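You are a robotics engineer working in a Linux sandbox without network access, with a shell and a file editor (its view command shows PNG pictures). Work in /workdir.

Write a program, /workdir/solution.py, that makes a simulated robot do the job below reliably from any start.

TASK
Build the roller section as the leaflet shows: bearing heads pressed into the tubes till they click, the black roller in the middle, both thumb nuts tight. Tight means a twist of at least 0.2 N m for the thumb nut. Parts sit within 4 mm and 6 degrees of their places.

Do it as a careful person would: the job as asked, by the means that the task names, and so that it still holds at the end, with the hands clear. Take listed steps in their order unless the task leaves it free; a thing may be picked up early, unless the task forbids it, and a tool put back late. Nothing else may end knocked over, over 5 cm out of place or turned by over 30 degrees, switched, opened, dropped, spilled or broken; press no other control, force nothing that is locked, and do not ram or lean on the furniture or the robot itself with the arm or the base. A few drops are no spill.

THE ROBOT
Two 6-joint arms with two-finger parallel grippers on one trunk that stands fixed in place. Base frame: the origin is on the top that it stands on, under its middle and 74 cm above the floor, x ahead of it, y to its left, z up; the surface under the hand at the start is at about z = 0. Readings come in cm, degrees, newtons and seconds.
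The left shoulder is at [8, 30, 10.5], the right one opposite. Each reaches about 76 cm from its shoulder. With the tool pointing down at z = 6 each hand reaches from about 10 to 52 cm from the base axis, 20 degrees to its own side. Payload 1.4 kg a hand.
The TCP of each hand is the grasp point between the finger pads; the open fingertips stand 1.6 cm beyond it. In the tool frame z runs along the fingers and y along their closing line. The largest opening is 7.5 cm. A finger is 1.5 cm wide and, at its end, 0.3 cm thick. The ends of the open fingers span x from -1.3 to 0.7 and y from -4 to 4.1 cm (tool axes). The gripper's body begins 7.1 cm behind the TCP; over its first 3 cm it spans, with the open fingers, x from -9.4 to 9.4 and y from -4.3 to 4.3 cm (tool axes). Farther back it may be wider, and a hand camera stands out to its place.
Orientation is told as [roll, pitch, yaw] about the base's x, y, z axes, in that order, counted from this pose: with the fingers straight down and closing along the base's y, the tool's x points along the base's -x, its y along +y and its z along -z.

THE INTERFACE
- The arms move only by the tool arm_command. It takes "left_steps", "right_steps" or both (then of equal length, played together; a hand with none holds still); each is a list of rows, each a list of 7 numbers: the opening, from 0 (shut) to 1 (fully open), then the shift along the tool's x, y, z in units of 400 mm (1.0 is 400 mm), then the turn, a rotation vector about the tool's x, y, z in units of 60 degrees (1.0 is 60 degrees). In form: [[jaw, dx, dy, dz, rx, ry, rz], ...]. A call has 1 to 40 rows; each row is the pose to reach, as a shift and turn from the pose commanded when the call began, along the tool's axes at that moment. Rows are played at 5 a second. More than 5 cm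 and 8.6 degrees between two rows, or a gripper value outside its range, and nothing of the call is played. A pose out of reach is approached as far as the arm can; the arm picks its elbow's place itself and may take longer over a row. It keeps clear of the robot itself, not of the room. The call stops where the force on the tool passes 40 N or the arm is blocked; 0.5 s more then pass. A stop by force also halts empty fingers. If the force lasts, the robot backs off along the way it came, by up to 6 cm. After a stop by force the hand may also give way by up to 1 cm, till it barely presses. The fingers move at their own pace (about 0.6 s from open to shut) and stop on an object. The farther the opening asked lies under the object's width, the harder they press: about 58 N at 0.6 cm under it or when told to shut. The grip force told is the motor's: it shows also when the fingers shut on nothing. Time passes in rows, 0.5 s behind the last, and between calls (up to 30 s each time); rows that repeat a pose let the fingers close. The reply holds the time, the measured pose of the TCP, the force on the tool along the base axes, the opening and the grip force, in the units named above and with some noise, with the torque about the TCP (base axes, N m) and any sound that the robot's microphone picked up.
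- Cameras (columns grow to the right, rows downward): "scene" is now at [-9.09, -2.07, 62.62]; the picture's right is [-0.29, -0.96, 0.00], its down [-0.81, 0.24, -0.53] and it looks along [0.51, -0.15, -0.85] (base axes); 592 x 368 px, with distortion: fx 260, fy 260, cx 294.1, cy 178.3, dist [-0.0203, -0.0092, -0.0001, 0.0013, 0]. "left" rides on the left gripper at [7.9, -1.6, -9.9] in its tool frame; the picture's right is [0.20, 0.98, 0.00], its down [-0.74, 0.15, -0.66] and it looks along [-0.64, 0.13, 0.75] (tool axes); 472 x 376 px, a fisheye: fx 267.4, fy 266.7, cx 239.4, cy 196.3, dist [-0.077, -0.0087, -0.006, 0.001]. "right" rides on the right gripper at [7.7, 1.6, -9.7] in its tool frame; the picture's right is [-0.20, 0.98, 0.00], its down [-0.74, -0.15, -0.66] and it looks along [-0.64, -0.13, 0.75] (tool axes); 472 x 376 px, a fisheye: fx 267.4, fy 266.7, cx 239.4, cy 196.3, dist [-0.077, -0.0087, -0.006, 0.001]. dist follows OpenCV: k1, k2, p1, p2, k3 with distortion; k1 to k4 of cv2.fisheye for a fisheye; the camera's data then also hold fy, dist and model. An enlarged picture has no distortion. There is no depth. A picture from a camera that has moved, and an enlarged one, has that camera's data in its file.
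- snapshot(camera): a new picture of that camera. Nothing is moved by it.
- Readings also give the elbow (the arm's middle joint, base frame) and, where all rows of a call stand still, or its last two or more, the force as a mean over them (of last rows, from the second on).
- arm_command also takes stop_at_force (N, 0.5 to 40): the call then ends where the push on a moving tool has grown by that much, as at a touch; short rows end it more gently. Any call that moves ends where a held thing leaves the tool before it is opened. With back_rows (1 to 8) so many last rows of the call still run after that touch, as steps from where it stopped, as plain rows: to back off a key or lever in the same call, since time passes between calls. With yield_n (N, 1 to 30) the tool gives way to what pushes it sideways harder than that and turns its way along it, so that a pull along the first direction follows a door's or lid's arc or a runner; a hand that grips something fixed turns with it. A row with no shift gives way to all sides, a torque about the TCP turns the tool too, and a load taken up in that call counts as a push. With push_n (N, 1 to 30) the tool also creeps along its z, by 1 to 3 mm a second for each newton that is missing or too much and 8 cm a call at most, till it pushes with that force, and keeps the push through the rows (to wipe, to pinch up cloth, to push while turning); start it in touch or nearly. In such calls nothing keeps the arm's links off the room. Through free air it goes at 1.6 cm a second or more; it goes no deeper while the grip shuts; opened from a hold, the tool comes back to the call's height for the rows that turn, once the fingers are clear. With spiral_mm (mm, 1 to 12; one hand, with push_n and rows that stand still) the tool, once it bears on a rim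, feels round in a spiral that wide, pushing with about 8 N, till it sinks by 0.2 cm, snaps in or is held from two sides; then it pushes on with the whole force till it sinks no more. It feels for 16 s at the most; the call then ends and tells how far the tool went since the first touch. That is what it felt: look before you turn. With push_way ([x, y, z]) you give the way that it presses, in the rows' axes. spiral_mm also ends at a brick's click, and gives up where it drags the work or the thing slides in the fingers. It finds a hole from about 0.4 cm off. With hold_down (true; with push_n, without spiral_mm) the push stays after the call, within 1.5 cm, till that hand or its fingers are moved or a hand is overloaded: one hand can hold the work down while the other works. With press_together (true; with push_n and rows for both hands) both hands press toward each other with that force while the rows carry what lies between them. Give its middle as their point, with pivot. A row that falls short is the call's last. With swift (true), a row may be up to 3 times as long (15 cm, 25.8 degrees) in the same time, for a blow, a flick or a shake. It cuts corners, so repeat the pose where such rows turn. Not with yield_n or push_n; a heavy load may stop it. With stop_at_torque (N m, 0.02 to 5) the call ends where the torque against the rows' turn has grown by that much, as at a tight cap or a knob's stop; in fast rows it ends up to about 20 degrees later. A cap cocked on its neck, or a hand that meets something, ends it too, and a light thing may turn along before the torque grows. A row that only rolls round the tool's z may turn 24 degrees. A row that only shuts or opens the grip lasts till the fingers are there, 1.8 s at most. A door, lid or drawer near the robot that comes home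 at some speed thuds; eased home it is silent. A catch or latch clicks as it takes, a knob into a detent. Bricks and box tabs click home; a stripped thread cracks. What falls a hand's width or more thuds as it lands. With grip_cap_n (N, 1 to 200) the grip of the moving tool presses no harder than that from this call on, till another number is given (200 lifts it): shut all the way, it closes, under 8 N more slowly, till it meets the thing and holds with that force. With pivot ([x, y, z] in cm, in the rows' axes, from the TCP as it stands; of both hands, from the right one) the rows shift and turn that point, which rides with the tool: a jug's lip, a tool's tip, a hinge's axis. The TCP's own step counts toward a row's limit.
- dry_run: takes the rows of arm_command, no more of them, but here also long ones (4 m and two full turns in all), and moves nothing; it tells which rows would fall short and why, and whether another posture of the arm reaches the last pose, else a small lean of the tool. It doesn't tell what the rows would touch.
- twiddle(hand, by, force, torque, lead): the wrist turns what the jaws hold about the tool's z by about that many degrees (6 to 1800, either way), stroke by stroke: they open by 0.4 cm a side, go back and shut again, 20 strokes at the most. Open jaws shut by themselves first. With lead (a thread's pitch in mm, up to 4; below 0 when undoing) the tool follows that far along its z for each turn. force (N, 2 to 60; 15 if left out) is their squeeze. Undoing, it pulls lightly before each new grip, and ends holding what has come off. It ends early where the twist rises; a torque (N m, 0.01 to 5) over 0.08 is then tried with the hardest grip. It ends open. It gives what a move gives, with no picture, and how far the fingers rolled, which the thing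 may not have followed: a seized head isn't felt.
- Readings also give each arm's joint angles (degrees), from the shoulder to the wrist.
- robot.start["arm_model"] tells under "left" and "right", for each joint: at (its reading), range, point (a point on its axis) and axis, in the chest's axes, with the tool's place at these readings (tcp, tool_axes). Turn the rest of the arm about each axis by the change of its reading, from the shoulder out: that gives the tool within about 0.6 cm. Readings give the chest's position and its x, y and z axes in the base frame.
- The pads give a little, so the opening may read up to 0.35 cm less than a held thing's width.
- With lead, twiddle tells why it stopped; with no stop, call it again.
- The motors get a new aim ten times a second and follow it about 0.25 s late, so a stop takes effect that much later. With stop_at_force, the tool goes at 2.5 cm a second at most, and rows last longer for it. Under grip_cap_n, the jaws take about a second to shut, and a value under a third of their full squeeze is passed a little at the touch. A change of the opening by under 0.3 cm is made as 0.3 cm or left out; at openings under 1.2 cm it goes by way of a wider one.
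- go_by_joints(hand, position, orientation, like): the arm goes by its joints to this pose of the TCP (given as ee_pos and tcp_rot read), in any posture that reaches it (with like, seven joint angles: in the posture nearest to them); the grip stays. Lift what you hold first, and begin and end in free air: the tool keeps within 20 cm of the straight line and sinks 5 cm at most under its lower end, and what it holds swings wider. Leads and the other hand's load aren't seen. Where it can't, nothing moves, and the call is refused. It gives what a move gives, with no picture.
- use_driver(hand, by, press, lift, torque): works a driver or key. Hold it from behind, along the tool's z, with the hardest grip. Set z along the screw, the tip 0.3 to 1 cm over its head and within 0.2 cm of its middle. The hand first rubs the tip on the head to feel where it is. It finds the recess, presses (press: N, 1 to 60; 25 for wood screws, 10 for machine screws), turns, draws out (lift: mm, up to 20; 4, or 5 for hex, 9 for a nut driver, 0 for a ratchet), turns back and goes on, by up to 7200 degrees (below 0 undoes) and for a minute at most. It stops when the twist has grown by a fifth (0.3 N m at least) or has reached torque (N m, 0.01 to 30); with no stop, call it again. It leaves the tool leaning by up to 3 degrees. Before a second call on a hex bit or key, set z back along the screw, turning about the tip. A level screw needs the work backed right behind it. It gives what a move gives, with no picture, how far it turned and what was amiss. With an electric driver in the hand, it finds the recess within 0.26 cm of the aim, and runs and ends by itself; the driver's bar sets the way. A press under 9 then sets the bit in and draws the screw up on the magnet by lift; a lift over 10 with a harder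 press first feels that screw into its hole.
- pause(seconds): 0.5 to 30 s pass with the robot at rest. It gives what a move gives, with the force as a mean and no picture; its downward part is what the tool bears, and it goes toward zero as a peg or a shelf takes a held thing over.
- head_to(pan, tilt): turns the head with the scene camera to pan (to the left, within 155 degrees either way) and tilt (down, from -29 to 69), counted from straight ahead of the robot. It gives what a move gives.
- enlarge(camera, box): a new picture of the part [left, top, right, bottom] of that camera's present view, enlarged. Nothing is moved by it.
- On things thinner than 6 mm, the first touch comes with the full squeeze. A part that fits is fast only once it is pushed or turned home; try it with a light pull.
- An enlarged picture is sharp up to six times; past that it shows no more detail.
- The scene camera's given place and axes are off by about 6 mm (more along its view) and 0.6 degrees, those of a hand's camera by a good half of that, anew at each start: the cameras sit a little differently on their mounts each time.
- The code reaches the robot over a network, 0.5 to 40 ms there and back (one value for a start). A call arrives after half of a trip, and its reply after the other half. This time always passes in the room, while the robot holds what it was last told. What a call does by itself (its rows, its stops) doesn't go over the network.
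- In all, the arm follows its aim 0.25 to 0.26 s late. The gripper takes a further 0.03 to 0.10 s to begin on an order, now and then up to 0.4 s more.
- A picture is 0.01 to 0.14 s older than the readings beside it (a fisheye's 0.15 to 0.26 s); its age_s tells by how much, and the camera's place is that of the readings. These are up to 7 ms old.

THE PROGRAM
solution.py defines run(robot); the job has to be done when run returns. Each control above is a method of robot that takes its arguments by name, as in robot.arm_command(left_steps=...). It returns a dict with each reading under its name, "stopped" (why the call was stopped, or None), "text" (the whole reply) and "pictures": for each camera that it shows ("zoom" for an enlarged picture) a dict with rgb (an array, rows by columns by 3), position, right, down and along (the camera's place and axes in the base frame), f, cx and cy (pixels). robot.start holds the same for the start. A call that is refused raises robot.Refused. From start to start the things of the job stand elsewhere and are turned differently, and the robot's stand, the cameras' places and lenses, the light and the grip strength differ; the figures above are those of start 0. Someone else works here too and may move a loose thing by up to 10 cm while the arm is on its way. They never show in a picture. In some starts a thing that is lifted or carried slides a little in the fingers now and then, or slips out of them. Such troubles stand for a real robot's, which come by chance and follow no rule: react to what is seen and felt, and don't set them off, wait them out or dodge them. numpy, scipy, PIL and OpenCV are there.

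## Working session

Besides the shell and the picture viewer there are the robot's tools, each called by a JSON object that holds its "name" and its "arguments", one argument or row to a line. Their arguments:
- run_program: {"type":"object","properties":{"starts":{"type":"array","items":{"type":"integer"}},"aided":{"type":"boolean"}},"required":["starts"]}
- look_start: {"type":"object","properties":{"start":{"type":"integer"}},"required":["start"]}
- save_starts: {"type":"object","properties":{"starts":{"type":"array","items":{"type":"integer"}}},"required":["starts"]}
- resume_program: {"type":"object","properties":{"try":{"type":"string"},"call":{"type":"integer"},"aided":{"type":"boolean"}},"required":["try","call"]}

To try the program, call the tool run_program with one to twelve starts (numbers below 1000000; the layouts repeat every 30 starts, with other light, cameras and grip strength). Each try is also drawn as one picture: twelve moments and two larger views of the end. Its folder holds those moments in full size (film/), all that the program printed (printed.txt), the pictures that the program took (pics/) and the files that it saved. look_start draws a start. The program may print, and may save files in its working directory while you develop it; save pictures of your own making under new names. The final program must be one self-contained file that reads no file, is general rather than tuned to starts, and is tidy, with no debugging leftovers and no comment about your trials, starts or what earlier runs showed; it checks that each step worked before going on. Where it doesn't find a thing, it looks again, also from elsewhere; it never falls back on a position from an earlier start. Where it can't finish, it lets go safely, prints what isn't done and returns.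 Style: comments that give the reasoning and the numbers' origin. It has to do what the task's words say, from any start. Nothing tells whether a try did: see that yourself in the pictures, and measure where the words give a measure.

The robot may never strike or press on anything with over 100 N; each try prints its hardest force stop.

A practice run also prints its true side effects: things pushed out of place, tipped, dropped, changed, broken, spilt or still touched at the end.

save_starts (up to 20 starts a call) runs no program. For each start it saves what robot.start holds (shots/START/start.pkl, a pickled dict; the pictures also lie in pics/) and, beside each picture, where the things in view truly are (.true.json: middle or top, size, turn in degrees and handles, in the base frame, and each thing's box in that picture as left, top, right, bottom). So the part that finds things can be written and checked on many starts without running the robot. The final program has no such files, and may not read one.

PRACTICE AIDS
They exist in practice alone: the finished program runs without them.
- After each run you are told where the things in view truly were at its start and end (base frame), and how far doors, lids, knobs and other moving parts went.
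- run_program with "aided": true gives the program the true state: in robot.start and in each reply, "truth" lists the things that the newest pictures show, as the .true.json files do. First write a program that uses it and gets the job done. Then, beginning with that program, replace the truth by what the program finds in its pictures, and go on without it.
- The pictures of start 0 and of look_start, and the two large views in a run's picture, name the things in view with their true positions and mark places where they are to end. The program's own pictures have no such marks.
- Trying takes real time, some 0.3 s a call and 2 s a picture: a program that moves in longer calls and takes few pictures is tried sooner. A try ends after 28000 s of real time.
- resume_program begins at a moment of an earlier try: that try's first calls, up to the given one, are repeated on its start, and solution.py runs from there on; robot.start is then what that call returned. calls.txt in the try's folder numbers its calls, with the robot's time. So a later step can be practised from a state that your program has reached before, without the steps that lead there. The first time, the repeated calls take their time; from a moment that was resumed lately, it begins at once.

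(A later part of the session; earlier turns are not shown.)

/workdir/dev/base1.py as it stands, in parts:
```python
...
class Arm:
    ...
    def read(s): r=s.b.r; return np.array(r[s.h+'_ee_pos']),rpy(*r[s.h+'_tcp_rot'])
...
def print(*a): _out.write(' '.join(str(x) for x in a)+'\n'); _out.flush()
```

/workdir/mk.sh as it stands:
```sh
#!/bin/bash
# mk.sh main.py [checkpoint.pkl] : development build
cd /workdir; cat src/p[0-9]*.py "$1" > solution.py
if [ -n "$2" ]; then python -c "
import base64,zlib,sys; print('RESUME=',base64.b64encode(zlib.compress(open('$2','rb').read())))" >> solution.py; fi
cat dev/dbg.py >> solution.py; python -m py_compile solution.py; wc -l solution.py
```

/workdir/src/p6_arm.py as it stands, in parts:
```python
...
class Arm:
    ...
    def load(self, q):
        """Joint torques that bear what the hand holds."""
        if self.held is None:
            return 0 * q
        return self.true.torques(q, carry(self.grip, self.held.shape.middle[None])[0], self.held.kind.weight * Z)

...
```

{"name": "resume_program", "arguments": {
  "try": "030_start44",
  "call": 377,
  "aided": true
}}

```text
start 44: the program ran to its end; ended at 1231 s after 344 calls; force stops 0; side effects: none; picture: runs/031_start44/film.png
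truly, at the start (base frame, cm): roller frame middle [25.7, -12.8, 4.4], turned 174.0 degrees; steel roller tube middle [46.0, 10.2, 3.7], turned 3.0 degrees; rubber roller tube middle [30.1, 9.4, 3.7], turned 3.0 degrees; steel roller tube middle [38.0, 9.8, 3.7], turned 3.0 degrees; side guide middle [38.0, -45.7, 2.4], turned -90.0 degrees; side guide middle [34.7, -55.8, 2.1], turned -68.0 degrees; bearing head middle [48.2, -30.9, 3.1], turned -180.0 degrees; bearing head middle [46.0, -38.5, 3.1], turned 90.0 degrees; bearing head middle [38.0, -30.7, 3.1], turned 90.0 degrees; bearing head middle [38.0, -38.5, 3.1], turned 90.0 degrees; bearing head middle [26.4, -30.0, 3.1], turned 138.0 degrees; bearing head middle [30.0, -38.5, 3.1], turned 90.0 degrees; thumb nut middle [23.0, 22.9, 1.3], turned 101.0 degrees; thumb nut middle [36.5, 21.0, 2.1], turned 7.0 degrees; orange wiper middle [35.2, 40.7, 1.9], its own corners [[25.3, 38.6, 2.6], [26.5, 46.3, 0.1], [45.1, 50.6, 0.1], [32.3, 36.2, 1.0]], 28% lying open; tube board middle [37.4, 15.3, 1.8], turned -87.0 degrees
truly, at the end (base frame, cm): roller frame middle [25.7, -12.8, 4.4], turned 174.0 degrees; steel roller tube middle [26.4, -5.3, 4.1], turned -96.0 degrees; rubber roller tube middle [25.6, -12.7, 4.1], turned 84.0 degrees; steel roller tube middle [24.9, -20.2, 4.1], turned 84.0 degrees; side guide middle [17.5, -11.9, 6.2], turned -6.0 degrees; side guide middle [33.9, -13.5, 6.2], turned -6.0 degrees; bearing head middle [31.9, -20.9, 4.1], turned 84.0 degrees; bearing head middle [19.4, -4.6, 4.1], turned 84.0 degrees; bearing head middle [17.9, -19.5, 4.1], turned 84.0 degrees; bearing head middle [32.6, -13.4, 4.1], turned -96.0 degrees; bearing head middle [33.4, -6.0, 4.1], turned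 -96.0 degrees; bearing head middle [18.6, -12.0, 4.1], turned 84.0 degrees; thumb nut middle [23.1, 22.9, 1.2], turned 101.0 degrees; thumb nut middle [36.6, 21.0, 2.1], turned 7.0 degrees
done 5 snapsnap
```

```bash
cd /workdir; grep "descent\|prod\|SETBACK\|CHECKPOINT\|  > " runs/031_start44/out.txt | cut -c1-200; cat > tmp/n7.py <<'EOF'
import pickle,sys,numpy as np,glob,re
np.set_printoptions(precision=2,suppress=True,linewidth=200)
for d in sys.argv[1:]:
    D=pickle.load(open(d+'/dbg.pkl','rb')); txt=open(d+'/out.txt').read()
    for m in re.finditer(r"\[(\d+)\|\d+\] (CHECKPOINT done [3-7]|pick \w+ side guide)",txt):
        n=int(m[1])
        while n<len(D['log'])-1 and not any('frame' in t['name'] for t in D['log'][n][2].get('truth') or []): n+=1
        tr=D['log'][n][2].get('truth'); fr=[t for t in tr if t['name']=='roller frame'][0]; a=np.radians(fr['yaw']); ax=np.array([np.cos(a),np.sin(a),0]); c=np.array(fr['centre'])
        print(d[5:],m[1],n,m[2],c[:2],'guides',[(round(float((t['centre']-c)@ax),2),t['centre'][2],t['tilt']) for t in tr if t['name']=='side guide' and t['centre'][2]>5],'rollers',[round(float((t['centre']-c)@ax),2) for t in tr if 'tube' in t['name'] and 'board' not in t['name']])
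EOF
python tmp/n7.py runs/031_start44
```

```text
[57|770]   descent black tube [ 0.06 -0.    0.51  0.06 -0.06  0.8 ] [1.2, 0.2, -3.4]
[61|776]   descent black tube [ 0.04  0.01 -0.    0.04  0.02 -0.02] [1.0, 0.0, 4.9]
[66|782] CHECKPOINT done 2
[110|855]   descent bearing head [-0.04 -0.02  0.19] [0.7, 1.3, 0.9]
[113|859]   > arm_command heard: snap
[120|875] CHECKPOINT pressed
[167|956]   descent bearing head [ 0.02 -0.04  0.19] [0.7, 0.7, 1.3]
[170|961]   > arm_command heard: snap
[177|977] CHECKPOINT pressed
[207|1021]   descent steel tube [-0.12 -0.01  0.48 -0.11  0.08  0.7 ] [-1.3, 1.5, -4.9]
[211|1027]   descent steel tube [-0.09 -0.   -0.02 -0.09 -0.   -0.05] [-1.8, 1.3, -1.4]
[216|1033] CHECKPOINT done 3
[225|1040] prod right 2.31 [ 15.57 -19.29   7.48] [ 0.17  0.03 -0.98] 0.26
[229|1053]   prodded [ 0.72 -0.05 -0.15] -0.72 [-5.5, 0.1, 0.3]
[230|1057] prod right 1.36 [ 16.28 -11.82   7.48] [ 0.17  0.03 -0.98] 0.26
[234|1064]   prodded [ 0.78 -0.07 -0.06] -0.78 [-6.2, 0.2, 0.1]
[235|1068] prod right 1.56 [17.24 -4.58  7.48] [ 0.02  0.17 -0.98] 1.00
[242|1079]   prodded [ 1.41  0.11 -0.13] -1.39 [-6.3, -2.2, 0.8]
[268|1118]   descent side guide [-0.01 -0.02  1.91 -0.01 -0.02  1.91 -0.01 -0.02  1.91  0.02 -0.02  1.9 ] [0.3, 1.0, -0.5]
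[274|1125]   descent side guide [-0.07 -0.01 -0.   -0.08 -0.01 -0.05] [-1.6, -0.2, 7.6]
[280|1133] CHECKPOINT done 4
[289|1139] prod right 1.07 [ 32.39 -20.82   7.48] [ 0.17 -0.02 -0.98] 0.00
[293|1152]   prodded [-1.04  0.24  0.03] -1.05 [4.6, -1.0, 1.8]
[294|1156] prod right 1.12 [ 33.1  -13.35   7.48] [ 0.17 -0.02 -0.98] 0.00
[298|1164]   prodded [-0.99  0.28 -0.13] -1.01 [5.6, -1.1, 0.1]
[299|1167] prod right 1.85 [33.81 -5.88  7.48] [ 0.17 -0.02 -0.98] 0.00
[303|1175]   prodded [-0.95  0.11 -0.29] -0.96 [4.3, 0.3, 0.8]
[322|1207]   descent side guide [-0.04  0.04  1.86 -0.04  0.04  1.86 -0.04  0.04  1.86 -0.03  0.04  1.86] [-0.9, -0.5, -0.2]
[329|1217]   descent side guide [ 0.01  0.11 -0.01  0.03  0.11 -0.05] [-0.7, 0.8, 8.0]
[335|1225] CHECKPOINT done 5
031_start44 216 216 CHECKPOINT done 3 [ 25.7 -12.8] guides [] rollers [0.09, -0.09, -0.18]
031_start44 243 243 pick right side guide [ 25.7 -12.8] guides [] rollers [-0.01, -0.09, -0.18]
031_start44 280 280 CHECKPOINT done 4 [ 25.7 -12.8] guides [(8.25, 6.2, 0)] rollers [-0.02, -0.09, -0.18]
031_start44 304 304 pick right side guide [ 25.7 -12.8] guides [(8.25, 6.2, 0)] rollers [0.09, 0.11, 0.02]
031_start44 335 335 CHECKPOINT done 5 [ 25.7 -12.8] guides [(8.25, 6.2, 0), (-8.23, 6.2, 0)] rollers [0.09, 0.11, 0.02]
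```

```bash
cd /workdir; ./mk.sh dev/x0.py; cp -r src tmp/src_032
```

```text
2387 solution.py
```

{"name": "run_program", "arguments": {
  "starts": [32,35,37,38,39,42,43,45,47,49],
  "aided": true
}}

```text
start 32: the program ran to its end; ended at 2104 s after 1208 calls; force stops 0; side effects: none; picture: runs/032_start32/film.png
truly, at the start (base frame, cm): roller frame middle [38.6, -9.0, 4.4], turned -90.0 degrees; steel roller tube middle [45.7, 14.3, 3.7], turned -2.0 degrees; rubber roller tube middle [29.7, 15.0, 3.7], turned -2.0 degrees; steel roller tube middle [37.7, 14.7, 3.7], turned -2.0 degrees; side guide middle [48.5, -40.6, 2.4], turned -90.0 degrees; side guide middle [23.3, -36.8, 1.2], turned 0.0 degrees; bearing head middle [48.4, -22.9, 3.1], turned 91.0 degrees; bearing head middle [45.5, -30.4, 3.1], turned -96.0 degrees; bearing head middle [38.0, -25.7, 3.1], turned 90.0 degrees; bearing head middle [38.0, -33.5, 3.1], turned 90.0 degrees; bearing head middle [30.0, -25.7, 3.1], turned 90.0 degrees; bearing head middle [29.6, -38.9, 3.1], turned -141.0 degrees; thumb nut middle [40.6, 37.9, 0.9], turned 106.0 degrees; thumb nut middle [33.1, 25.3, 2.1], turned 84.0 degrees; bearing board middle [37.5, -35.5, 0.6], turned -90.0 degrees; tube board middle [37.6, 20.2, 1.8], turned -92.0 degrees
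truly, at the end (base frame, cm): roller frame middle [38.6, -9.0, 4.4], turned -90.0 degrees; steel roller tube middle [31.1, -9.1, 4.1], turned -179.0 degrees; rubber roller tube middle [38.6, -9.0, 4.1], turned -180.0 degrees; steel roller tube middle [46.1, -9.0, 4.1], turned 1.0 degrees; side guide middle [38.7, -17.2, 6.2], turned -90.0 degrees; side guide middle [38.5, -0.7, 6.2], turned 90.0 degrees; bearing head middle [46.0, -2.0, 4.1], turned 1.0 degrees; bearing head middle [46.2, -16.0, 4.1], turned 1.0 degrees; bearing head middle [38.6, -2.0, 4.1], turned 0.0 degrees; bearing head middle [31.1, -16.1, 4.1], turned -179.0 degrees; bearing head middle [31.0, -2.0, 4.1], turned 1.0 degrees; thumb nut middle [34.8, -0.8, 8.3], turned -39.0 degrees; thumb nut middle [42.4, -17.1, 8.3], turned -4.0 degrees; orange wiper middle [35.2, 45.7, 1.8], its own corners [[25.3, 43.6, 2.6], [26.5, 51.3, 0.1], [45.1, 55.6, 0.1], [32.7, 41.6, 1.2]], 28% lying open
The roller section is built.

start 35: the program ran to its end; ended at 2118 s after 1232 calls; force stops 0; side effects: none; picture: runs/032_start35/film.png
truly, at the start (base frame, cm): roller frame middle [38.2, -6.0, 4.4], turned -84.0 degrees; steel roller tube middle [45.8, 14.6, 3.7], turned 2.0 degrees; rubber roller tube middle [29.8, 14.1, 3.7], turned 2.0 degrees; steel roller tube middle [37.8, 14.4, 3.7], turned 2.0 degrees; side guide middle [37.8, -41.2, 2.4], turned -89.0 degrees; side guide middle [37.9, -46.7, 2.4], turned -89.0 degrees; bearing head middle [48.7, -23.9, 3.1], turned -98.0 degrees; bearing head middle [44.5, -35.1, 3.1], turned 179.0 degrees; bearing head middle [35.0, -25.5, 3.1], turned 8.0 degrees; bearing head middle [37.8, -34.0, 3.1], turned 91.0 degrees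; bearing head middle [25.8, -23.0, 3.1], turned -138.0 degrees; bearing head middle [29.8, -34.1, 3.1], turned 91.0 degrees; thumb nut middle [29.4, 34.2, 1.1], turned -75.0 degrees; thumb nut middle [30.2, 24.7, 2.1], turned 92.0 degrees; bearing board middle [37.3, -36.0, 0.6], turned -89.0 degrees; tube board middle [37.3, 19.9, 1.8], turned -88.0 degrees
truly, at the end (base frame, cm): roller frame middle [38.2, -6.0, 4.4], turned -84.0 degrees; steel roller tube middle [30.7, -6.8, 4.1], turned -174.0 degrees; rubber roller tube middle [38.2, -6.1, 4.1], turned 6.0 degrees; steel roller tube middle [45.6, -5.4, 4.1], turned 4.0 degrees; side guide middle [37.3, 2.2, 6.2], turned -84.0 degrees; side guide middle [39.1, -14.3, 6.2], turned -84.0 degrees; bearing head middle [37.5, 0.9, 4.1], turned -174.0 degrees; bearing head middle [46.3, -12.4, 4.1], turned -174.0 degrees; bearing head middle [31.4, -13.8, 4.1], turned 6.0 degrees; bearing head middle [38.9, -13.1, 4.1], turned -174.0 degrees; bearing head middle [30.0, 0.2, 4.1], turned 6.0 degrees; bearing head middle [44.9, 1.6, 4.1], turned 6.0 degrees; thumb nut middle [42.7, -13.8, 8.3], turned 97.0 degrees; thumb nut middle [33.6, 1.7, 8.3], turned 17.0 degrees
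the second guide: the right arm stopped: stopped in row 12 (right hand): the held thing left the tool; the commanded pose is now the measured one
The roller section is built.

start 37: the program ran to its end; ended at 2056 s after 1185 calls; force stops 0; side effects: none; picture: runs/032_start37/film.png
truly, at the start (base frame, cm): roller frame middle [35.5, -7.8, 4.4], turned 110.0 degrees; steel roller tube middle [45.8, 14.0, 3.7], turned 0.0 degrees; rubber roller tube middle [29.8, 14.0, 3.7], turned 0.0 degrees; steel roller tube middle [37.8, 14.0, 3.7], turned 0.0 degrees; side guide middle [37.8, -41.6, 2.4], turned -87.0 degrees; side guide middle [38.1, -47.1, 2.4], turned -87.0 degrees; bearing head middle [45.1, -26.3, 3.1], turned 93.0 degrees; bearing head middle [47.8, -34.4, 3.1], turned -166.0 degrees; bearing head middle [37.2, -26.6, 3.1], turned 93.0 degrees; bearing head middle [37.1, -36.3, 3.1], turned -81.0 degrees; bearing head middle [29.2, -27.0, 3.1], turned 93.0 degrees; bearing head middle [29.5, -34.8, 3.1], turned 93.0 degrees; thumb nut middle [41.0, 32.0, 2.1], turned 33.0 degrees; thumb nut middle [31.2, 25.4, 2.1], turned 41.0 degrees; bearing board middle [37.1, -36.5, 0.6], turned -87.0 degrees; tube board middle [37.5, 19.5, 1.8], turned -90.0 degrees
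truly, at the end (base frame, cm): roller frame middle [35.5, -7.8, 4.4], turned 110.0 degrees; steel roller tube middle [28.4, -10.5, 4.1], turned 20.0 degrees; rubber roller tube middle [35.5, -7.9, 4.1], turned -160.0 degrees; steel roller tube middle [42.6, -5.3, 4.1], turned 21.0 degrees; side guide middle [38.3, -15.6, 6.2], turned -70.0 degrees; side guide middle [32.7, -0.1, 6.2], turned -70.0 degrees; bearing head middle [33.1, -1.3, 4.1], turned 20.0 degrees; bearing head middle [26.0, -3.9, 4.1], turned 20.0 degrees; bearing head middle [37.9, -14.5, 4.1], turned -160.0 degrees; bearing head middle [45.0, -11.9, 4.1], turned 21.0 degrees; bearing head middle [30.9, -17.1, 4.1], turned -160.0 degrees; bearing head middle [40.1, 1.3, 4.1], turned 20.0 degrees; thumb nut middle [41.8, -14.2, 8.3], turned -47.0 degrees; thumb nut middle [29.1, -1.4, 8.3], turned 55.0 degrees
the second thumb nut: the left arm stopped: stopped in row 9 (left hand): the held thing left the tool; the commanded pose is now the measured one
the second thumb nut: the fingers missed the thumb nut
the second thumb nut: the left arm stopped: stopped in row 17 (left hand): the held thing left the tool; the commanded pose is now the measured one
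The roller section is built.

start 38: the program ran to its end; ended at 2017 s after 1128 calls; force stops 0; side effects: none; picture: runs/032_start38/film.png
truly, at the start (base frame, cm): roller frame middle [31.5, -13.0, 4.4], turned -90.0 degrees; steel roller tube middle [41.9, 8.8, 3.7], turned -1.0 degrees; rubber roller tube middle [25.9, 9.1, 3.7], turned -1.0 degrees; steel roller tube middle [33.9, 8.9, 3.7], turned -1.0 degrees; side guide middle [33.0, -45.7, 2.4], turned -90.0 degrees; side guide middle [35.0, -55.4, 2.2], turned 117.0 degrees; bearing head middle [41.0, -30.7, 3.1], turned 90.0 degrees; bearing head middle [41.0, -38.5, 3.1], turned 90.0 degrees; bearing head middle [33.2, -25.8, 2.7], turned 50.0 degrees; bearing head middle [33.0, -38.5, 3.1], turned 90.0 degrees; bearing head middle [23.5, -29.2, 3.1], turned 43.0 degrees; bearing head middle [25.0, -38.5, 3.1], turned 90.0 degrees; thumb nut middle [22.0, 24.4, 2.1], turned -32.0 degrees; thumb nut middle [35.6, 21.6, 2.1], turned -71.0 degrees; bearing board middle [32.5, -40.5, 0.6], turned -90.0 degrees; orange wiper middle [30.2, 40.7, 1.9], its own corners [[20.3, 38.6, 2.6], [21.5, 46.3, 0.1], [40.1, 50.6, 0.1], [27.3, 36.2, 1.0]], 28% lying open
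truly, at the end (base frame, cm): roller frame middle [31.5, -13.0, 4.4], turned -90.0 degrees; steel roller tube middle [24.0, -13.0, 4.1], turned 180.0 degrees; rubber roller tube middle [31.5, -13.1, 4.1], turned 180.0 degrees; steel roller tube middle [39.0, -13.1, 4.1], turned 0.0 degrees; side guide middle [31.5, -21.3, 6.2], turned -90.0 degrees; side guide middle [31.5, -4.7, 6.2], turned 90.0 degrees; bearing head middle [39.0, -20.1, 4.1], turned -180.0 degrees; bearing head middle [39.0, -6.0, 4.1], turned 0.0 degrees; bearing head middle [23.9, -20.1, 4.1], turned 0.0 degrees; bearing head middle [31.5, -6.0, 4.1], turned 0.0 degrees; bearing head middle [24.0, -6.0, 4.1], turned 0.0 degrees; bearing head middle [31.4, -20.1, 4.1], turned 180.0 degrees; thumb nut middle [35.2, -21.2, 8.3], turned -131.0 degrees; thumb nut middle [27.7, -4.8, 8.3], turned -175.0 degrees; orange wiper middle [30.2, 40.7, 1.9], its own corners [[20.3, 38.6, 2.6], [21.5, 46.3, 0.1], [40.1, 50.6, 0.1], [27.3, 36.2, 1.0]], 28% lying open
the first steel roller: the left arm stopped: stopped in row 5 (left hand): the held thing left the tool; the commanded pose is now the measured one
The roller section is built.

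start 39: the program ran to its end; ended at 1832 s after 1040 calls; force stops 0; side effects: none; picture: runs/032_start39/film.png
truly, at the start (base frame, cm): roller frame middle [33.5, -0.8, 4.4], turned -90.0 degrees; steel roller tube middle [42.3, 24.5, 3.7], turned 1.0 degrees; rubber roller tube middle [26.3, 24.2, 3.7], turned 1.0 degrees; steel roller tube middle [34.3, 24.3, 3.7], turned 1.0 degrees; side guide middle [42.5, -31.3, 2.4], turned -90.0 degrees; side guide middle [33.0, -36.2, 2.4], turned -90.0 degrees; bearing head middle [41.0, -15.7, 3.1], turned 90.0 degrees; bearing head middle [41.0, -23.5, 3.1], turned 90.0 degrees; bearing head middle [33.0, -15.7, 3.1], turned 90.0 degrees; bearing head middle [26.9, -24.7, 3.1], turned 1.0 degrees; bearing head middle [21.5, -14.6, 3.1], turned -98.0 degrees; bearing head middle [19.7, -22.5, 3.1], turned 12.0 degrees; thumb nut middle [23.5, 41.3, 2.1], turned 36.0 degrees; thumb nut middle [34.2, 35.6, 2.1], turned 75.0 degrees; tube board middle [33.9, 29.8, 1.8], turned -89.0 degrees; bearing board middle [32.5, -25.5, 0.6], turned -90.0 degrees
truly, at the end (base frame, cm): roller frame middle [33.5, -0.8, 4.4], turned -90.0 degrees; steel roller tube middle [26.0, -0.8, 4.1], turned 0.0 degrees; rubber roller tube middle [33.5, -0.9, 4.1], turned 180.0 degrees; steel roller tube middle [41.0, -0.9, 4.1], turned 0.0 degrees; side guide middle [33.4, -9.1, 6.2], turned -90.0 degrees; side guide middle [33.5, 7.5, 6.2], turned -90.0 degrees; bearing head middle [33.5, 6.2, 4.1], turned 0.0 degrees; bearing head middle [41.0, -7.9, 4.1], turned -180.0 degrees; bearing head middle [41.0, 6.2, 4.1], turned 0.0 degrees; bearing head middle [26.0, 6.2, 4.1], turned -180.0 degrees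; bearing head middle [33.5, -7.9, 4.1], turned 0.0 degrees; bearing head middle [26.0, -7.9, 4.1], turned 0.0 degrees; thumb nut middle [37.2, -9.0, 8.3], turned -48.0 degrees; thumb nut middle [29.7, 7.4, 8.3], turned -3.0 degrees; orange wiper middle [30.2, 55.7, 1.9], its own corners [[20.3, 53.6, 2.6], [21.5, 61.3, 0.1], [40.1, 65.6, 0.1], [27.3, 51.2, 1.0]], 28% lying open
The roller section is built.

start 42: the program ran to its end; ended at 2446 s after 1496 calls; force stops 0; side effects: bed guide1 on the floor; picture: runs/032_start42/film.png
truly, at the start (base frame, cm): roller frame middle [39.7, 1.3, 4.4], turned -88.0 degrees; steel roller tube middle [45.8, 24.8, 3.7], turned 1.0 degrees; rubber roller tube middle [29.8, 24.6, 3.7], turned 1.0 degrees; steel roller tube middle [37.8, 24.7, 3.7], turned 1.0 degrees; side guide middle [37.2, -29.9, 2.4], turned -89.0 degrees; side guide middle [32.2, -37.1, 2.4], turned 100.0 degrees; bearing head middle [45.0, -14.8, 3.1], turned 91.0 degrees; bearing head middle [45.8, -23.1, 3.1], turned -21.0 degrees; bearing head middle [37.0, -14.9, 3.1], turned 91.0 degrees; bearing head middle [37.4, -24.0, 3.1], turned 77.0 degrees; bearing head middle [29.0, -15.1, 3.1], turned 91.0 degrees; bearing head middle [29.1, -22.9, 3.1], turned 91.0 degrees; thumb nut middle [35.7, 39.9, 2.1], turned 29.0 degrees; thumb nut middle [48.3, 34.1, 2.1], turned 90.0 degrees; tube board middle [37.4, 30.2, 1.8], turned -89.0 degrees; bearing board middle [36.6, -24.7, 0.6], turned -89.0 degrees
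truly, at the end (base frame, cm): roller frame middle [39.7, 1.3, 4.4], turned -88.0 degrees; steel roller tube middle [32.2, 1.0, 4.1], turned 2.0 degrees; rubber roller tube middle [39.7, 1.3, 4.1], turned -178.0 degrees; steel roller tube middle [47.2, 1.5, 4.1], turned 4.0 degrees; side guide middle [40.0, -6.9, 6.2], turned -88.0 degrees; side guide middle [17.8, -49.8, -73.1], turned 35.0 degrees; bearing head middle [32.4, -6.0, 4.1], turned -178.0 degrees; bearing head middle [32.0, 8.1, 4.1], turned -178.0 degrees; bearing head middle [39.4, 8.3, 4.1], turned 2.0 degrees; bearing head middle [39.9, -5.8, 4.1], turned 2.0 degrees; bearing head middle [47.5, -5.5, 4.1], turned -178.0 degrees; bearing head middle [47.0, 8.5, 4.1], turned 2.0 degrees; thumb nut middle [35.6, 39.9, 2.1], turned 29.0 degrees; thumb nut middle [48.3, 34.1, 2.1], turned 90.0 degrees; orange wiper middle [35.2, 55.7, 1.9], its own corners [[25.3, 53.6, 2.6], [26.5, 61.3, 0.1], [45.1, 65.6, 0.1], [32.3, 51.2, 1.0]], 28% lying open
the first steel roller: no hand can get at the steel tube
the first steel roller: the left arm stopped: fell short
the black roller: the left arm stopped: stopped in row 5 (left hand): the held thing left the tool; the commanded pose is now the measured one
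the black roller: the left arm stopped: stopped in row 36 (left hand): the held thing left the tool; the commanded pose is now the measured one
the black roller: the right arm stopped: stopped in row 11 (right hand): the held thing left the tool; the commanded pose is now the measured one
the second guide: the right arm stopped: stopped in row 8 (right hand): the held thing left the tool; the commanded pose is now the measured one
the second guide: no side guide is in sight
the second guide: no side guide is in sight
the second guide: no side guide is in sight
the second guide: no side guide is in sight
the second guide: no side guide is in sight
the second guide: no side guide is in sight
the second guide: no side guide is in sight
the second guide: no side guide is in sight
the second guide: no side guide is in sight
Not done: the second guide, the first thumb nut, the second thumb nut

start 43: the program ran to its end; ended at 2414 s after 1414 calls; force stops 0; side effects: none; picture: runs/032_start43/film.png
truly, at the start (base frame, cm): roller frame middle [37.2, -6.7, 4.4], turned -1.0 degrees; steel roller tube middle [40.5, 16.0, 3.7], turned 1.0 degrees; rubber roller tube middle [24.5, 15.6, 3.7], turned 1.0 degrees; steel roller tube middle [32.5, 15.8, 3.7], turned 1.0 degrees; side guide middle [32.0, -41.0, 2.4], turned -87.0 degrees; side guide middle [39.5, -47.4, 2.4], turned 95.0 degrees; bearing head middle [39.1, -25.6, 3.1], turned 93.0 degrees; bearing head middle [39.6, -33.3, 3.1], turned 93.0 degrees; bearing head middle [31.1, -26.0, 3.1], turned 93.0 degrees; bearing head middle [31.6, -33.8, 3.1], turned 93.0 degrees; bearing head middle [22.0, -25.2, 3.1], turned -42.0 degrees; bearing head middle [23.6, -34.3, 3.1], turned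 93.0 degrees; thumb nut middle [27.9, 31.6, 2.1], turned -12.0 degrees; thumb nut middle [24.9, 26.1, 2.1], turned 91.0 degrees; tube board middle [32.1, 21.3, 1.8], turned -89.0 degrees; bearing board middle [31.2, -35.8, 0.6], turned -87.0 degrees
truly, at the end (base frame, cm): roller frame middle [37.2, -6.7, 4.4], turned -1.0 degrees; steel roller tube middle [37.0, -14.2, 4.1], turned -91.0 degrees; rubber roller tube middle [37.1, -6.7, 4.1], turned 89.0 degrees; steel roller tube middle [37.3, 0.8, 4.1], turned -91.0 degrees; side guide middle [28.9, -6.5, 6.2], turned -1.0 degrees; side guide middle [45.4, -6.9, 6.2], turned 179.0 degrees; bearing head middle [30.1, -6.6, 4.1], turned 89.0 degrees; bearing head middle [44.0, -14.3, 4.1], turned -91.0 degrees; bearing head middle [44.2, -6.8, 4.1], turned -91.0 degrees; bearing head middle [30.0, -14.1, 4.1], turned 89.0 degrees; bearing head middle [30.3, 1.0, 4.1], turned -91.0 degrees; bearing head middle [44.3, 0.6, 4.1], turned -91.0 degrees; thumb nut middle [28.9, -10.3, 8.3], turned -125.0 degrees; thumb nut middle [45.5, -3.1, 8.3], turned -18.0 degrees; orange wiper middle [30.2, 45.7, 1.9], its own corners [[20.3, 43.6, 2.6], [21.5, 51.3, 0.1], [40.1, 55.6, 0.1], [27.3, 41.2, 1.0]], 28% lying open
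the first steel roller: the left arm stopped: stopped in row 29 (left hand): the held thing left the tool; the commanded pose is now the measured one
the first steel roller: the steel tube is not where it was seen
the first steel roller: the left arm stopped: stopped in row 7 (left hand): the held thing left the tool; the commanded pose is now the measured one
the second steel roller: the steel tube is not where it was seen
the second steel roller: the steel tube is not where it was seen
The roller section is built.

start 45: the program ran to its end; ended at 1970 s after 1133 calls; force stops 0; side effects: none; picture: runs/032_start45/film.png
truly, at the start (base frame, cm): roller frame middle [28.0, -13.2, 4.4], turned 103.0 degrees; steel roller tube middle [46.6, 8.9, 3.7], turned 2.0 degrees; rubber roller tube middle [30.6, 8.5, 3.7], turned 1.0 degrees; steel roller tube middle [38.6, 8.7, 3.7], turned 2.0 degrees; side guide middle [37.7, -45.9, 2.4], turned -91.0 degrees; side guide middle [37.6, -51.4, 2.4], turned -91.0 degrees; bearing head middle [49.3, -30.0, 3.1], turned 18.0 degrees; bearing head middle [46.5, -41.2, 3.1], turned 3.0 degrees; bearing head middle [40.4, -31.6, 3.1], turned 87.0 degrees; bearing head middle [37.8, -38.7, 3.1], turned 89.0 degrees; bearing head middle [30.0, -30.7, 3.1], turned 89.0 degrees; bearing head middle [30.0, -40.3, 3.1], turned -17.0 degrees; thumb nut middle [26.5, 26.9, 2.1], turned 148.0 degrees; thumb nut middle [30.9, 19.0, 2.1], turned 92.0 degrees; orange wiper middle [35.2, 40.7, 1.9], its own corners [[25.3, 38.6, 2.6], [26.5, 46.3, 0.1], [45.1, 50.6, 0.1], [32.3, 36.2, 1.0]], 28% lying open; tube board middle [38.1, 14.2, 1.8], turned -88.0 degrees
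truly, at the end (base frame, cm): roller frame middle [28.0, -13.2, 4.4], turned 103.0 degrees; steel roller tube middle [20.7, -15.0, 4.1], turned 13.0 degrees; rubber roller tube middle [28.0, -13.3, 4.1], turned 13.0 degrees; steel roller tube middle [35.3, -11.6, 4.1], turned 13.0 degrees; side guide middle [26.1, -5.2, 6.2], turned -77.0 degrees; side guide middle [29.9, -21.3, 6.2], turned -77.0 degrees; bearing head middle [29.6, -20.1, 4.1], turned -167.0 degrees; bearing head middle [36.9, -18.4, 4.1], turned -167.0 degrees; bearing head middle [26.5, -6.4, 4.1], turned 13.0 degrees; bearing head middle [33.8, -4.7, 4.1], turned 13.0 degrees; bearing head middle [19.1, -8.1, 4.1], turned 13.0 degrees; bearing head middle [22.3, -21.8, 4.1], turned 13.0 degrees; thumb nut middle [22.5, -6.1, 8.3], turned 45.0 degrees; thumb nut middle [33.5, -20.4, 8.3], turned 3.0 degrees
the black roller: the right arm stopped: stopped in row 11 (right hand): the held thing left the tool; the commanded pose is now the measured one
the black roller: the right arm stopped: stopped in row 6 (right hand): the held thing left the tool; the commanded pose is now the measured one
The roller section is built.

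start 47: the program ran to its end; ended at 2098 s after 1233 calls; force stops 0; side effects: none; picture: runs/032_start47/film.png
truly, at the start (base frame, cm): roller frame middle [37.4, 8.6, 4.4], turned -93.0 degrees; steel roller tube middle [45.8, 29.0, 3.7], turned 0.0 degrees; rubber roller tube middle [29.8, 29.0, 3.7], turned 0.0 degrees; steel roller tube middle [37.8, 29.0, 3.7], turned 0.0 degrees; side guide middle [28.3, -25.6, 2.4], turned 93.0 degrees; side guide middle [35.2, -36.9, 0.9], turned 179.0 degrees; bearing head middle [48.7, -8.2, 3.1], turned -105.0 degrees; bearing head middle [45.6, -19.1, 3.1], turned 88.0 degrees; bearing head middle [37.8, -11.1, 3.1], turned 88.0 degrees; bearing head middle [37.6, -18.9, 3.1], turned 88.0 degrees; bearing head middle [29.8, -10.9, 3.1], turned 88.0 degrees; bearing head middle [29.6, -18.7, 3.1], turned 88.0 degrees; thumb nut middle [22.8, 46.4, 1.1], turned 109.0 degrees; thumb nut middle [30.5, 39.5, 2.1], turned 90.0 degrees; tube board middle [37.5, 34.5, 1.8], turned -90.0 degrees; bearing board middle [37.0, -20.9, 0.6], turned -92.0 degrees
truly, at the end (base frame, cm): roller frame middle [37.4, 8.6, 4.4], turned -93.0 degrees; steel roller tube middle [30.0, 8.9, 4.1], turned -3.0 degrees; rubber roller tube middle [37.4, 8.5, 4.1], turned 177.0 degrees; steel roller tube middle [44.9, 8.1, 4.1], turned -3.0 degrees; side guide middle [36.9, 0.3, 6.2], turned 87.0 degrees; side guide middle [38.0, 16.8, 6.2], turned -93.0 degrees; bearing head middle [37.0, 1.5, 4.1], turned 177.0 degrees; bearing head middle [44.5, 1.1, 4.1], turned 177.0 degrees; bearing head middle [37.8, 15.5, 4.1], turned -3.0 degrees; bearing head middle [29.6, 1.9, 4.1], turned 177.0 degrees;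 bearing head middle [30.4, 16.0, 4.1], turned 177.0 degrees; thumb nut middle [34.1, 17.0, 8.3], turned -109.0 degrees; thumb nut middle [40.7, 0.2, 8.3], turned 6.0 degrees; orange wiper middle [35.2, 60.7, 1.9], its own corners [[25.3, 58.6, 2.6], [26.5, 66.3, 0.1], [45.1, 70.6, 0.1], [32.3, 56.2, 1.0]], 28% lying open
the second thumb nut: the fingers missed the thumb nut
The roller section is built.

start 49: the program ran to its end; ended at 2167 s after 1244 calls; force stops 0; side effects: none; picture: runs/032_start49/film.png
truly, at the start (base frame, cm): roller frame middle [36.9, -13.4, 4.4], turned -98.0 degrees; steel roller tube middle [45.8, 9.7, 3.7], turned -1.0 degrees; rubber roller tube middle [29.8, 10.1, 3.7], turned -1.0 degrees; steel roller tube middle [37.8, 9.9, 3.7], turned -1.0 degrees; side guide middle [38.0, -45.7, 2.4], turned -90.0 degrees; side guide middle [38.0, -51.2, 2.4], turned -90.0 degrees; bearing head middle [46.2, -29.5, 3.1], turned 162.0 degrees; bearing head middle [46.0, -38.5, 3.1], turned 90.0 degrees; bearing head middle [38.0, -30.7, 3.1], turned 90.0 degrees; bearing head middle [38.0, -38.5, 3.1], turned 90.0 degrees; bearing head middle [30.0, -30.7, 3.1], turned 90.0 degrees; bearing head middle [30.0, -38.5, 3.1], turned 90.0 degrees; thumb nut middle [23.4, 26.7, 1.1], turned -86.0 degrees; thumb nut middle [30.7, 20.6, 2.1], turned 89.0 degrees; orange wiper middle [35.2, 40.7, 1.9], its own corners [[25.3, 38.6, 2.6], [26.5, 46.3, 0.1], [45.1, 50.6, 0.1], [32.3, 36.2, 1.0]], 28% lying open; bearing board middle [37.5, -40.5, 0.6], turned -90.0 degrees
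truly, at the end (base frame, cm): roller frame middle [36.9, -13.4, 4.4], turned -98.0 degrees; steel roller tube middle [29.4, -12.4, 4.1], turned -8.0 degrees; rubber roller tube middle [36.9, -13.5, 4.1], turned -8.0 degrees; steel roller tube middle [44.3, -14.5, 4.1], turned -8.0 degrees; side guide middle [35.7, -21.6, 6.2], turned -98.0 degrees; side guide middle [37.9, -5.2, 6.2], turned -98.0 degrees; bearing head middle [37.8, -6.5, 4.1], turned -8.0 degrees; bearing head middle [28.4, -19.4, 4.1], turned 172.0 degrees; bearing head middle [43.3, -21.5, 4.1], turned 172.0 degrees; bearing head middle [45.3, -7.5, 4.1], turned -8.0 degrees; bearing head middle [35.9, -20.4, 4.1], turned 172.0 degrees; bearing head middle [30.4, -5.4, 4.1], turned -8.0 degrees; thumb nut middle [34.3, -4.8, 8.3], turned -134.0 degrees; thumb nut middle [39.4, -22.0, 8.3], turned 11.0 degrees
the black roller: arm_command was refused: row 1 steps farther than a row can; nothing moved
the second steel roller: the steel tube is not where it should be
the second steel roller: the left arm stopped: stopped in row 11 (left hand): the held thing left the tool; the commanded pose is now the measured one
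The roller section is built.
```

```bash
cd /workdir; grep -n "SETBACK" runs/032_start42/out.txt | cut -c1-150; awk -F'[][|]' '$2>=0' runs/032_start42/out.txt | sed -n '/CHECKPOINT done 4/,/no side guide/p' | grep -v settle | cut -c1-220 | head -70
```

```text
50:[95|172] SETBACK no hand can get at the steel tube
123:[188|347] SETBACK the left arm stopped: fell short
226:[311|558] SETBACK the left arm stopped: stopped in row 5 (left hand): the held thing left the tool; the commanded pose is now the measured one
249:[337|607] SETBACK the left arm stopped: stopped in row 36 (left hand): the held thing left the tool; the commanded pose is now the measured one
305:[409|734] SETBACK the right arm stopped: stopped in row 11 (right hand): the held thing left the tool; the commanded pose is now the measured one
583:[773|1364] SETBACK the right arm stopped: stopped in row 8 (right hand): the held thing left the tool; the commanded pose is now the measured one
614:[854|1486] SETBACK no side guide is in sight
644:[934|1607] SETBACK no side guide is in sight
675:[1014|1729] SETBACK no side guide is in sight
706:[1095|1854] SETBACK no side guide is in sight
735:[1173|1978] SETBACK no side guide is in sight
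764:[1252|2098] SETBACK no side guide is in sight
791:[1329|2208] SETBACK no side guide is in sight
820:[1408|2324] SETBACK no side guide is in sight
848:[1486|2439] SETBACK no side guide is in sight
[734|1289] CHECKPOINT done 4
[743|1295]   sight frame 0.61 0.82 849 [-0.22  0.04  0.3 ] 0.44 err[0.56 0.02 0.39] t0
[743|1295]   sight frame 0.91 1.00 83 [-0.02  0.04 -0.04] 0.51 err[ 3.06 36.17 -0.58] t0
[743|1295]   sight side guide 0.98 1.00 182 [-0.09  0.08  0.13] 0.43 err[ 0.64 -0.02  0.22] t0
[743|1295]   sight thumb nut 0.87 1.00 81 [-0.15 -0.08  0.15] 0.58 err[ 0.61 -0.08  0.18] t0
[743|1295]   sight thumb nut 0.91 0.92 83 [-0.16 -0.04  0.1 ] 1.15 err[0.62 0.03 0.14] t0
[743|1295]   sight frame 0.78 1.00 106 [ 0.    0.05 -0.09] 0.05 err[-1.61 28.97 -3.89] t0
[743|1295]   sight frame 0.71 1.00 95 [ 0.1  -0.06 -0.13] 0.07 err[ -2.21 -26.14  -3.93] t0
[743|1295] prod left 1.89 [47.38 10.52  7.4 ] [ 0.18 -0.29 -0.94] 0.50
[749|1313]   prodded [-0.07 -1.11 -0.1 ] -1.11 [-1.4, 4.9, -0.4]
[750|1316] prod left 1.20 [40.16 10.07  7.48] [ 0.01 -0.17 -0.98] -0.00
[754|1324]   prodded [-0.02 -0.88 -0.07] -0.88 [-0.5, 4.2, -0.8]
[755|1327] prod left 1.15 [32.67  9.81  7.48] [ 0.01 -0.17 -0.98] -0.00
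[759|1335]   prodded [-0.07 -0.84 -0.09] -0.83 [-0.5, 2.8, 0.0]
[760|1338] pick right side guide [ 32.93 -37.2    2.48] 2.65 3.54 [-1.13  0.   -4.4 ] [0.87 0.   0.5 ]
[763|1344]   sight side guide 0.96 1.00 170 [ 0.16 -0.01  0.2 ] 0.69 err[ 0.89 -0.11  0.28] t0
[767|1350]   took side guide 1.73 1.80 [-0.06  0.02  0.06]
[770|1354]   sight side guide 0.98 0.77 77 [-0.01  0.01  0.01] 0.23 err[ 0.87 -0.1   0.32] t0
[770|1354] hover right side guide 1.68 [40.18  9.55  6.2 ] [1.   0.03 0.  ] [ 0.5   0.02 -0.87]
[772|1363]   > arm_command heard: thud, thud / stopped in row 8 (right hand): the held thing left the tool; the commanded pose is now the measured one
[773|1364]   > pause heard: thud, thud
[773|1364] SETBACK the right arm stopped: stopped in row 8 (right hand): the held thing left the tool; the commanded pose is now the measured one
[785|1371]   sight frame 0.70 0.85 843 [-0.21 -0.1   0.28] 0.31 err[ 0.57 -0.08  0.38] t0
[785|1371]   sight frame 0.90 1.00 83 [-0.02  0.04 -0.04] 0.53 err[ 3.06 36.17 -0.58] t0
[785|1371]   sight thumb nut 0.88 1.00 82 [-0.16 -0.09  0.15] 0.52 err[ 0.61 -0.08  0.19] t0
[785|1371]   sight thumb nut 0.90 0.92 83 [-0.15 -0.04  0.09] 1.20 err[0.63 0.03 0.13] t0
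[785|1371]   sight frame 0.77 1.00 106 [-0.01  0.04 -0.07] 0.04 err[-1.62 28.96 -3.87] t0
[785|1371]   sight frame 0.74 1.00 108 [ 0.06 -0.03 -0.07] 0.03 err[ -2.25 -26.11  -3.87] t0
[785|1371] found side guide 0.27 [38.33 58.43  1.98] err[-1.67 65.33 -4.22] t0
[785|1371] prod left 1.89 [47.38 10.52  7.4 ] [ 0.18 -0.29 -0.94] 0.50
[791|1393]   prodded [ 0.04 -1.12 -0.11] -1.12 [-1.5, 4.9, -0.9]
[792|1396] prod left 1.20 [40.16 10.07  7.48] [ 0.01 -0.17 -0.98] -0.00
[799|1407]   prodded [-0.08 -0.9  -0.03] -0.90 [-1.1, 4.5, 0.5]
[800|1410] prod left 1.15 [32.67  9.81  7.48] [ 0.01 -0.17 -0.98] -0.00
[804|1418]   prodded [-0.07 -0.89 -0.12] -0.88 [-0.9, 5.4, -0.4]
[814|1427]   sight frame 0.69 0.82 846 [-0.19 -0.09  0.29] 0.15 err[ 0.58 -0.08  0.38] t0
[814|1427]   sight frame 0.91 1.00 83 [-0.    0.05 -0.06] 0.54 err[ 3.08 36.18 -0.6 ] t0
[814|1427]   sight thumb nut 0.86 1.00 81 [-0.15 -0.09  0.15] 0.64 err[ 0.61 -0.08  0.19] t0
[814|1427]   sight thumb nut 0.91 0.92 83 [-0.14 -0.04  0.09] 1.07 err[0.64 0.03 0.13] t0
[814|1427]   sight frame 0.77 0.99 106 [ 0.    0.04 -0.08] 0.04 err[-1.61 28.96 -3.88] t0
[814|1427]   sight frame 0.76 1.00 108 [ 0.04 -0.02 -0.05] 0.03 err[ -2.27 -26.1   -3.85] t0
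[814|1427] found side guide 0.29 [39.87 56.88  1.96] err[-0.13 63.78 -4.24] t0
[826|1452] found side guide 0.27 [40.96 58.86  1.57] err[ 0.96 65.76 -4.63] t0
[841|1475] found side guide 0.26 [31.6  49.68  1.54] err[-8.4  56.58 -4.66] t0
[854|1486] found side guide 0.27 [31.29 57.17  1.04] err[-8.71 64.07 -5.16] t0
[854|1486] SETBACK no side guide is in sight
```

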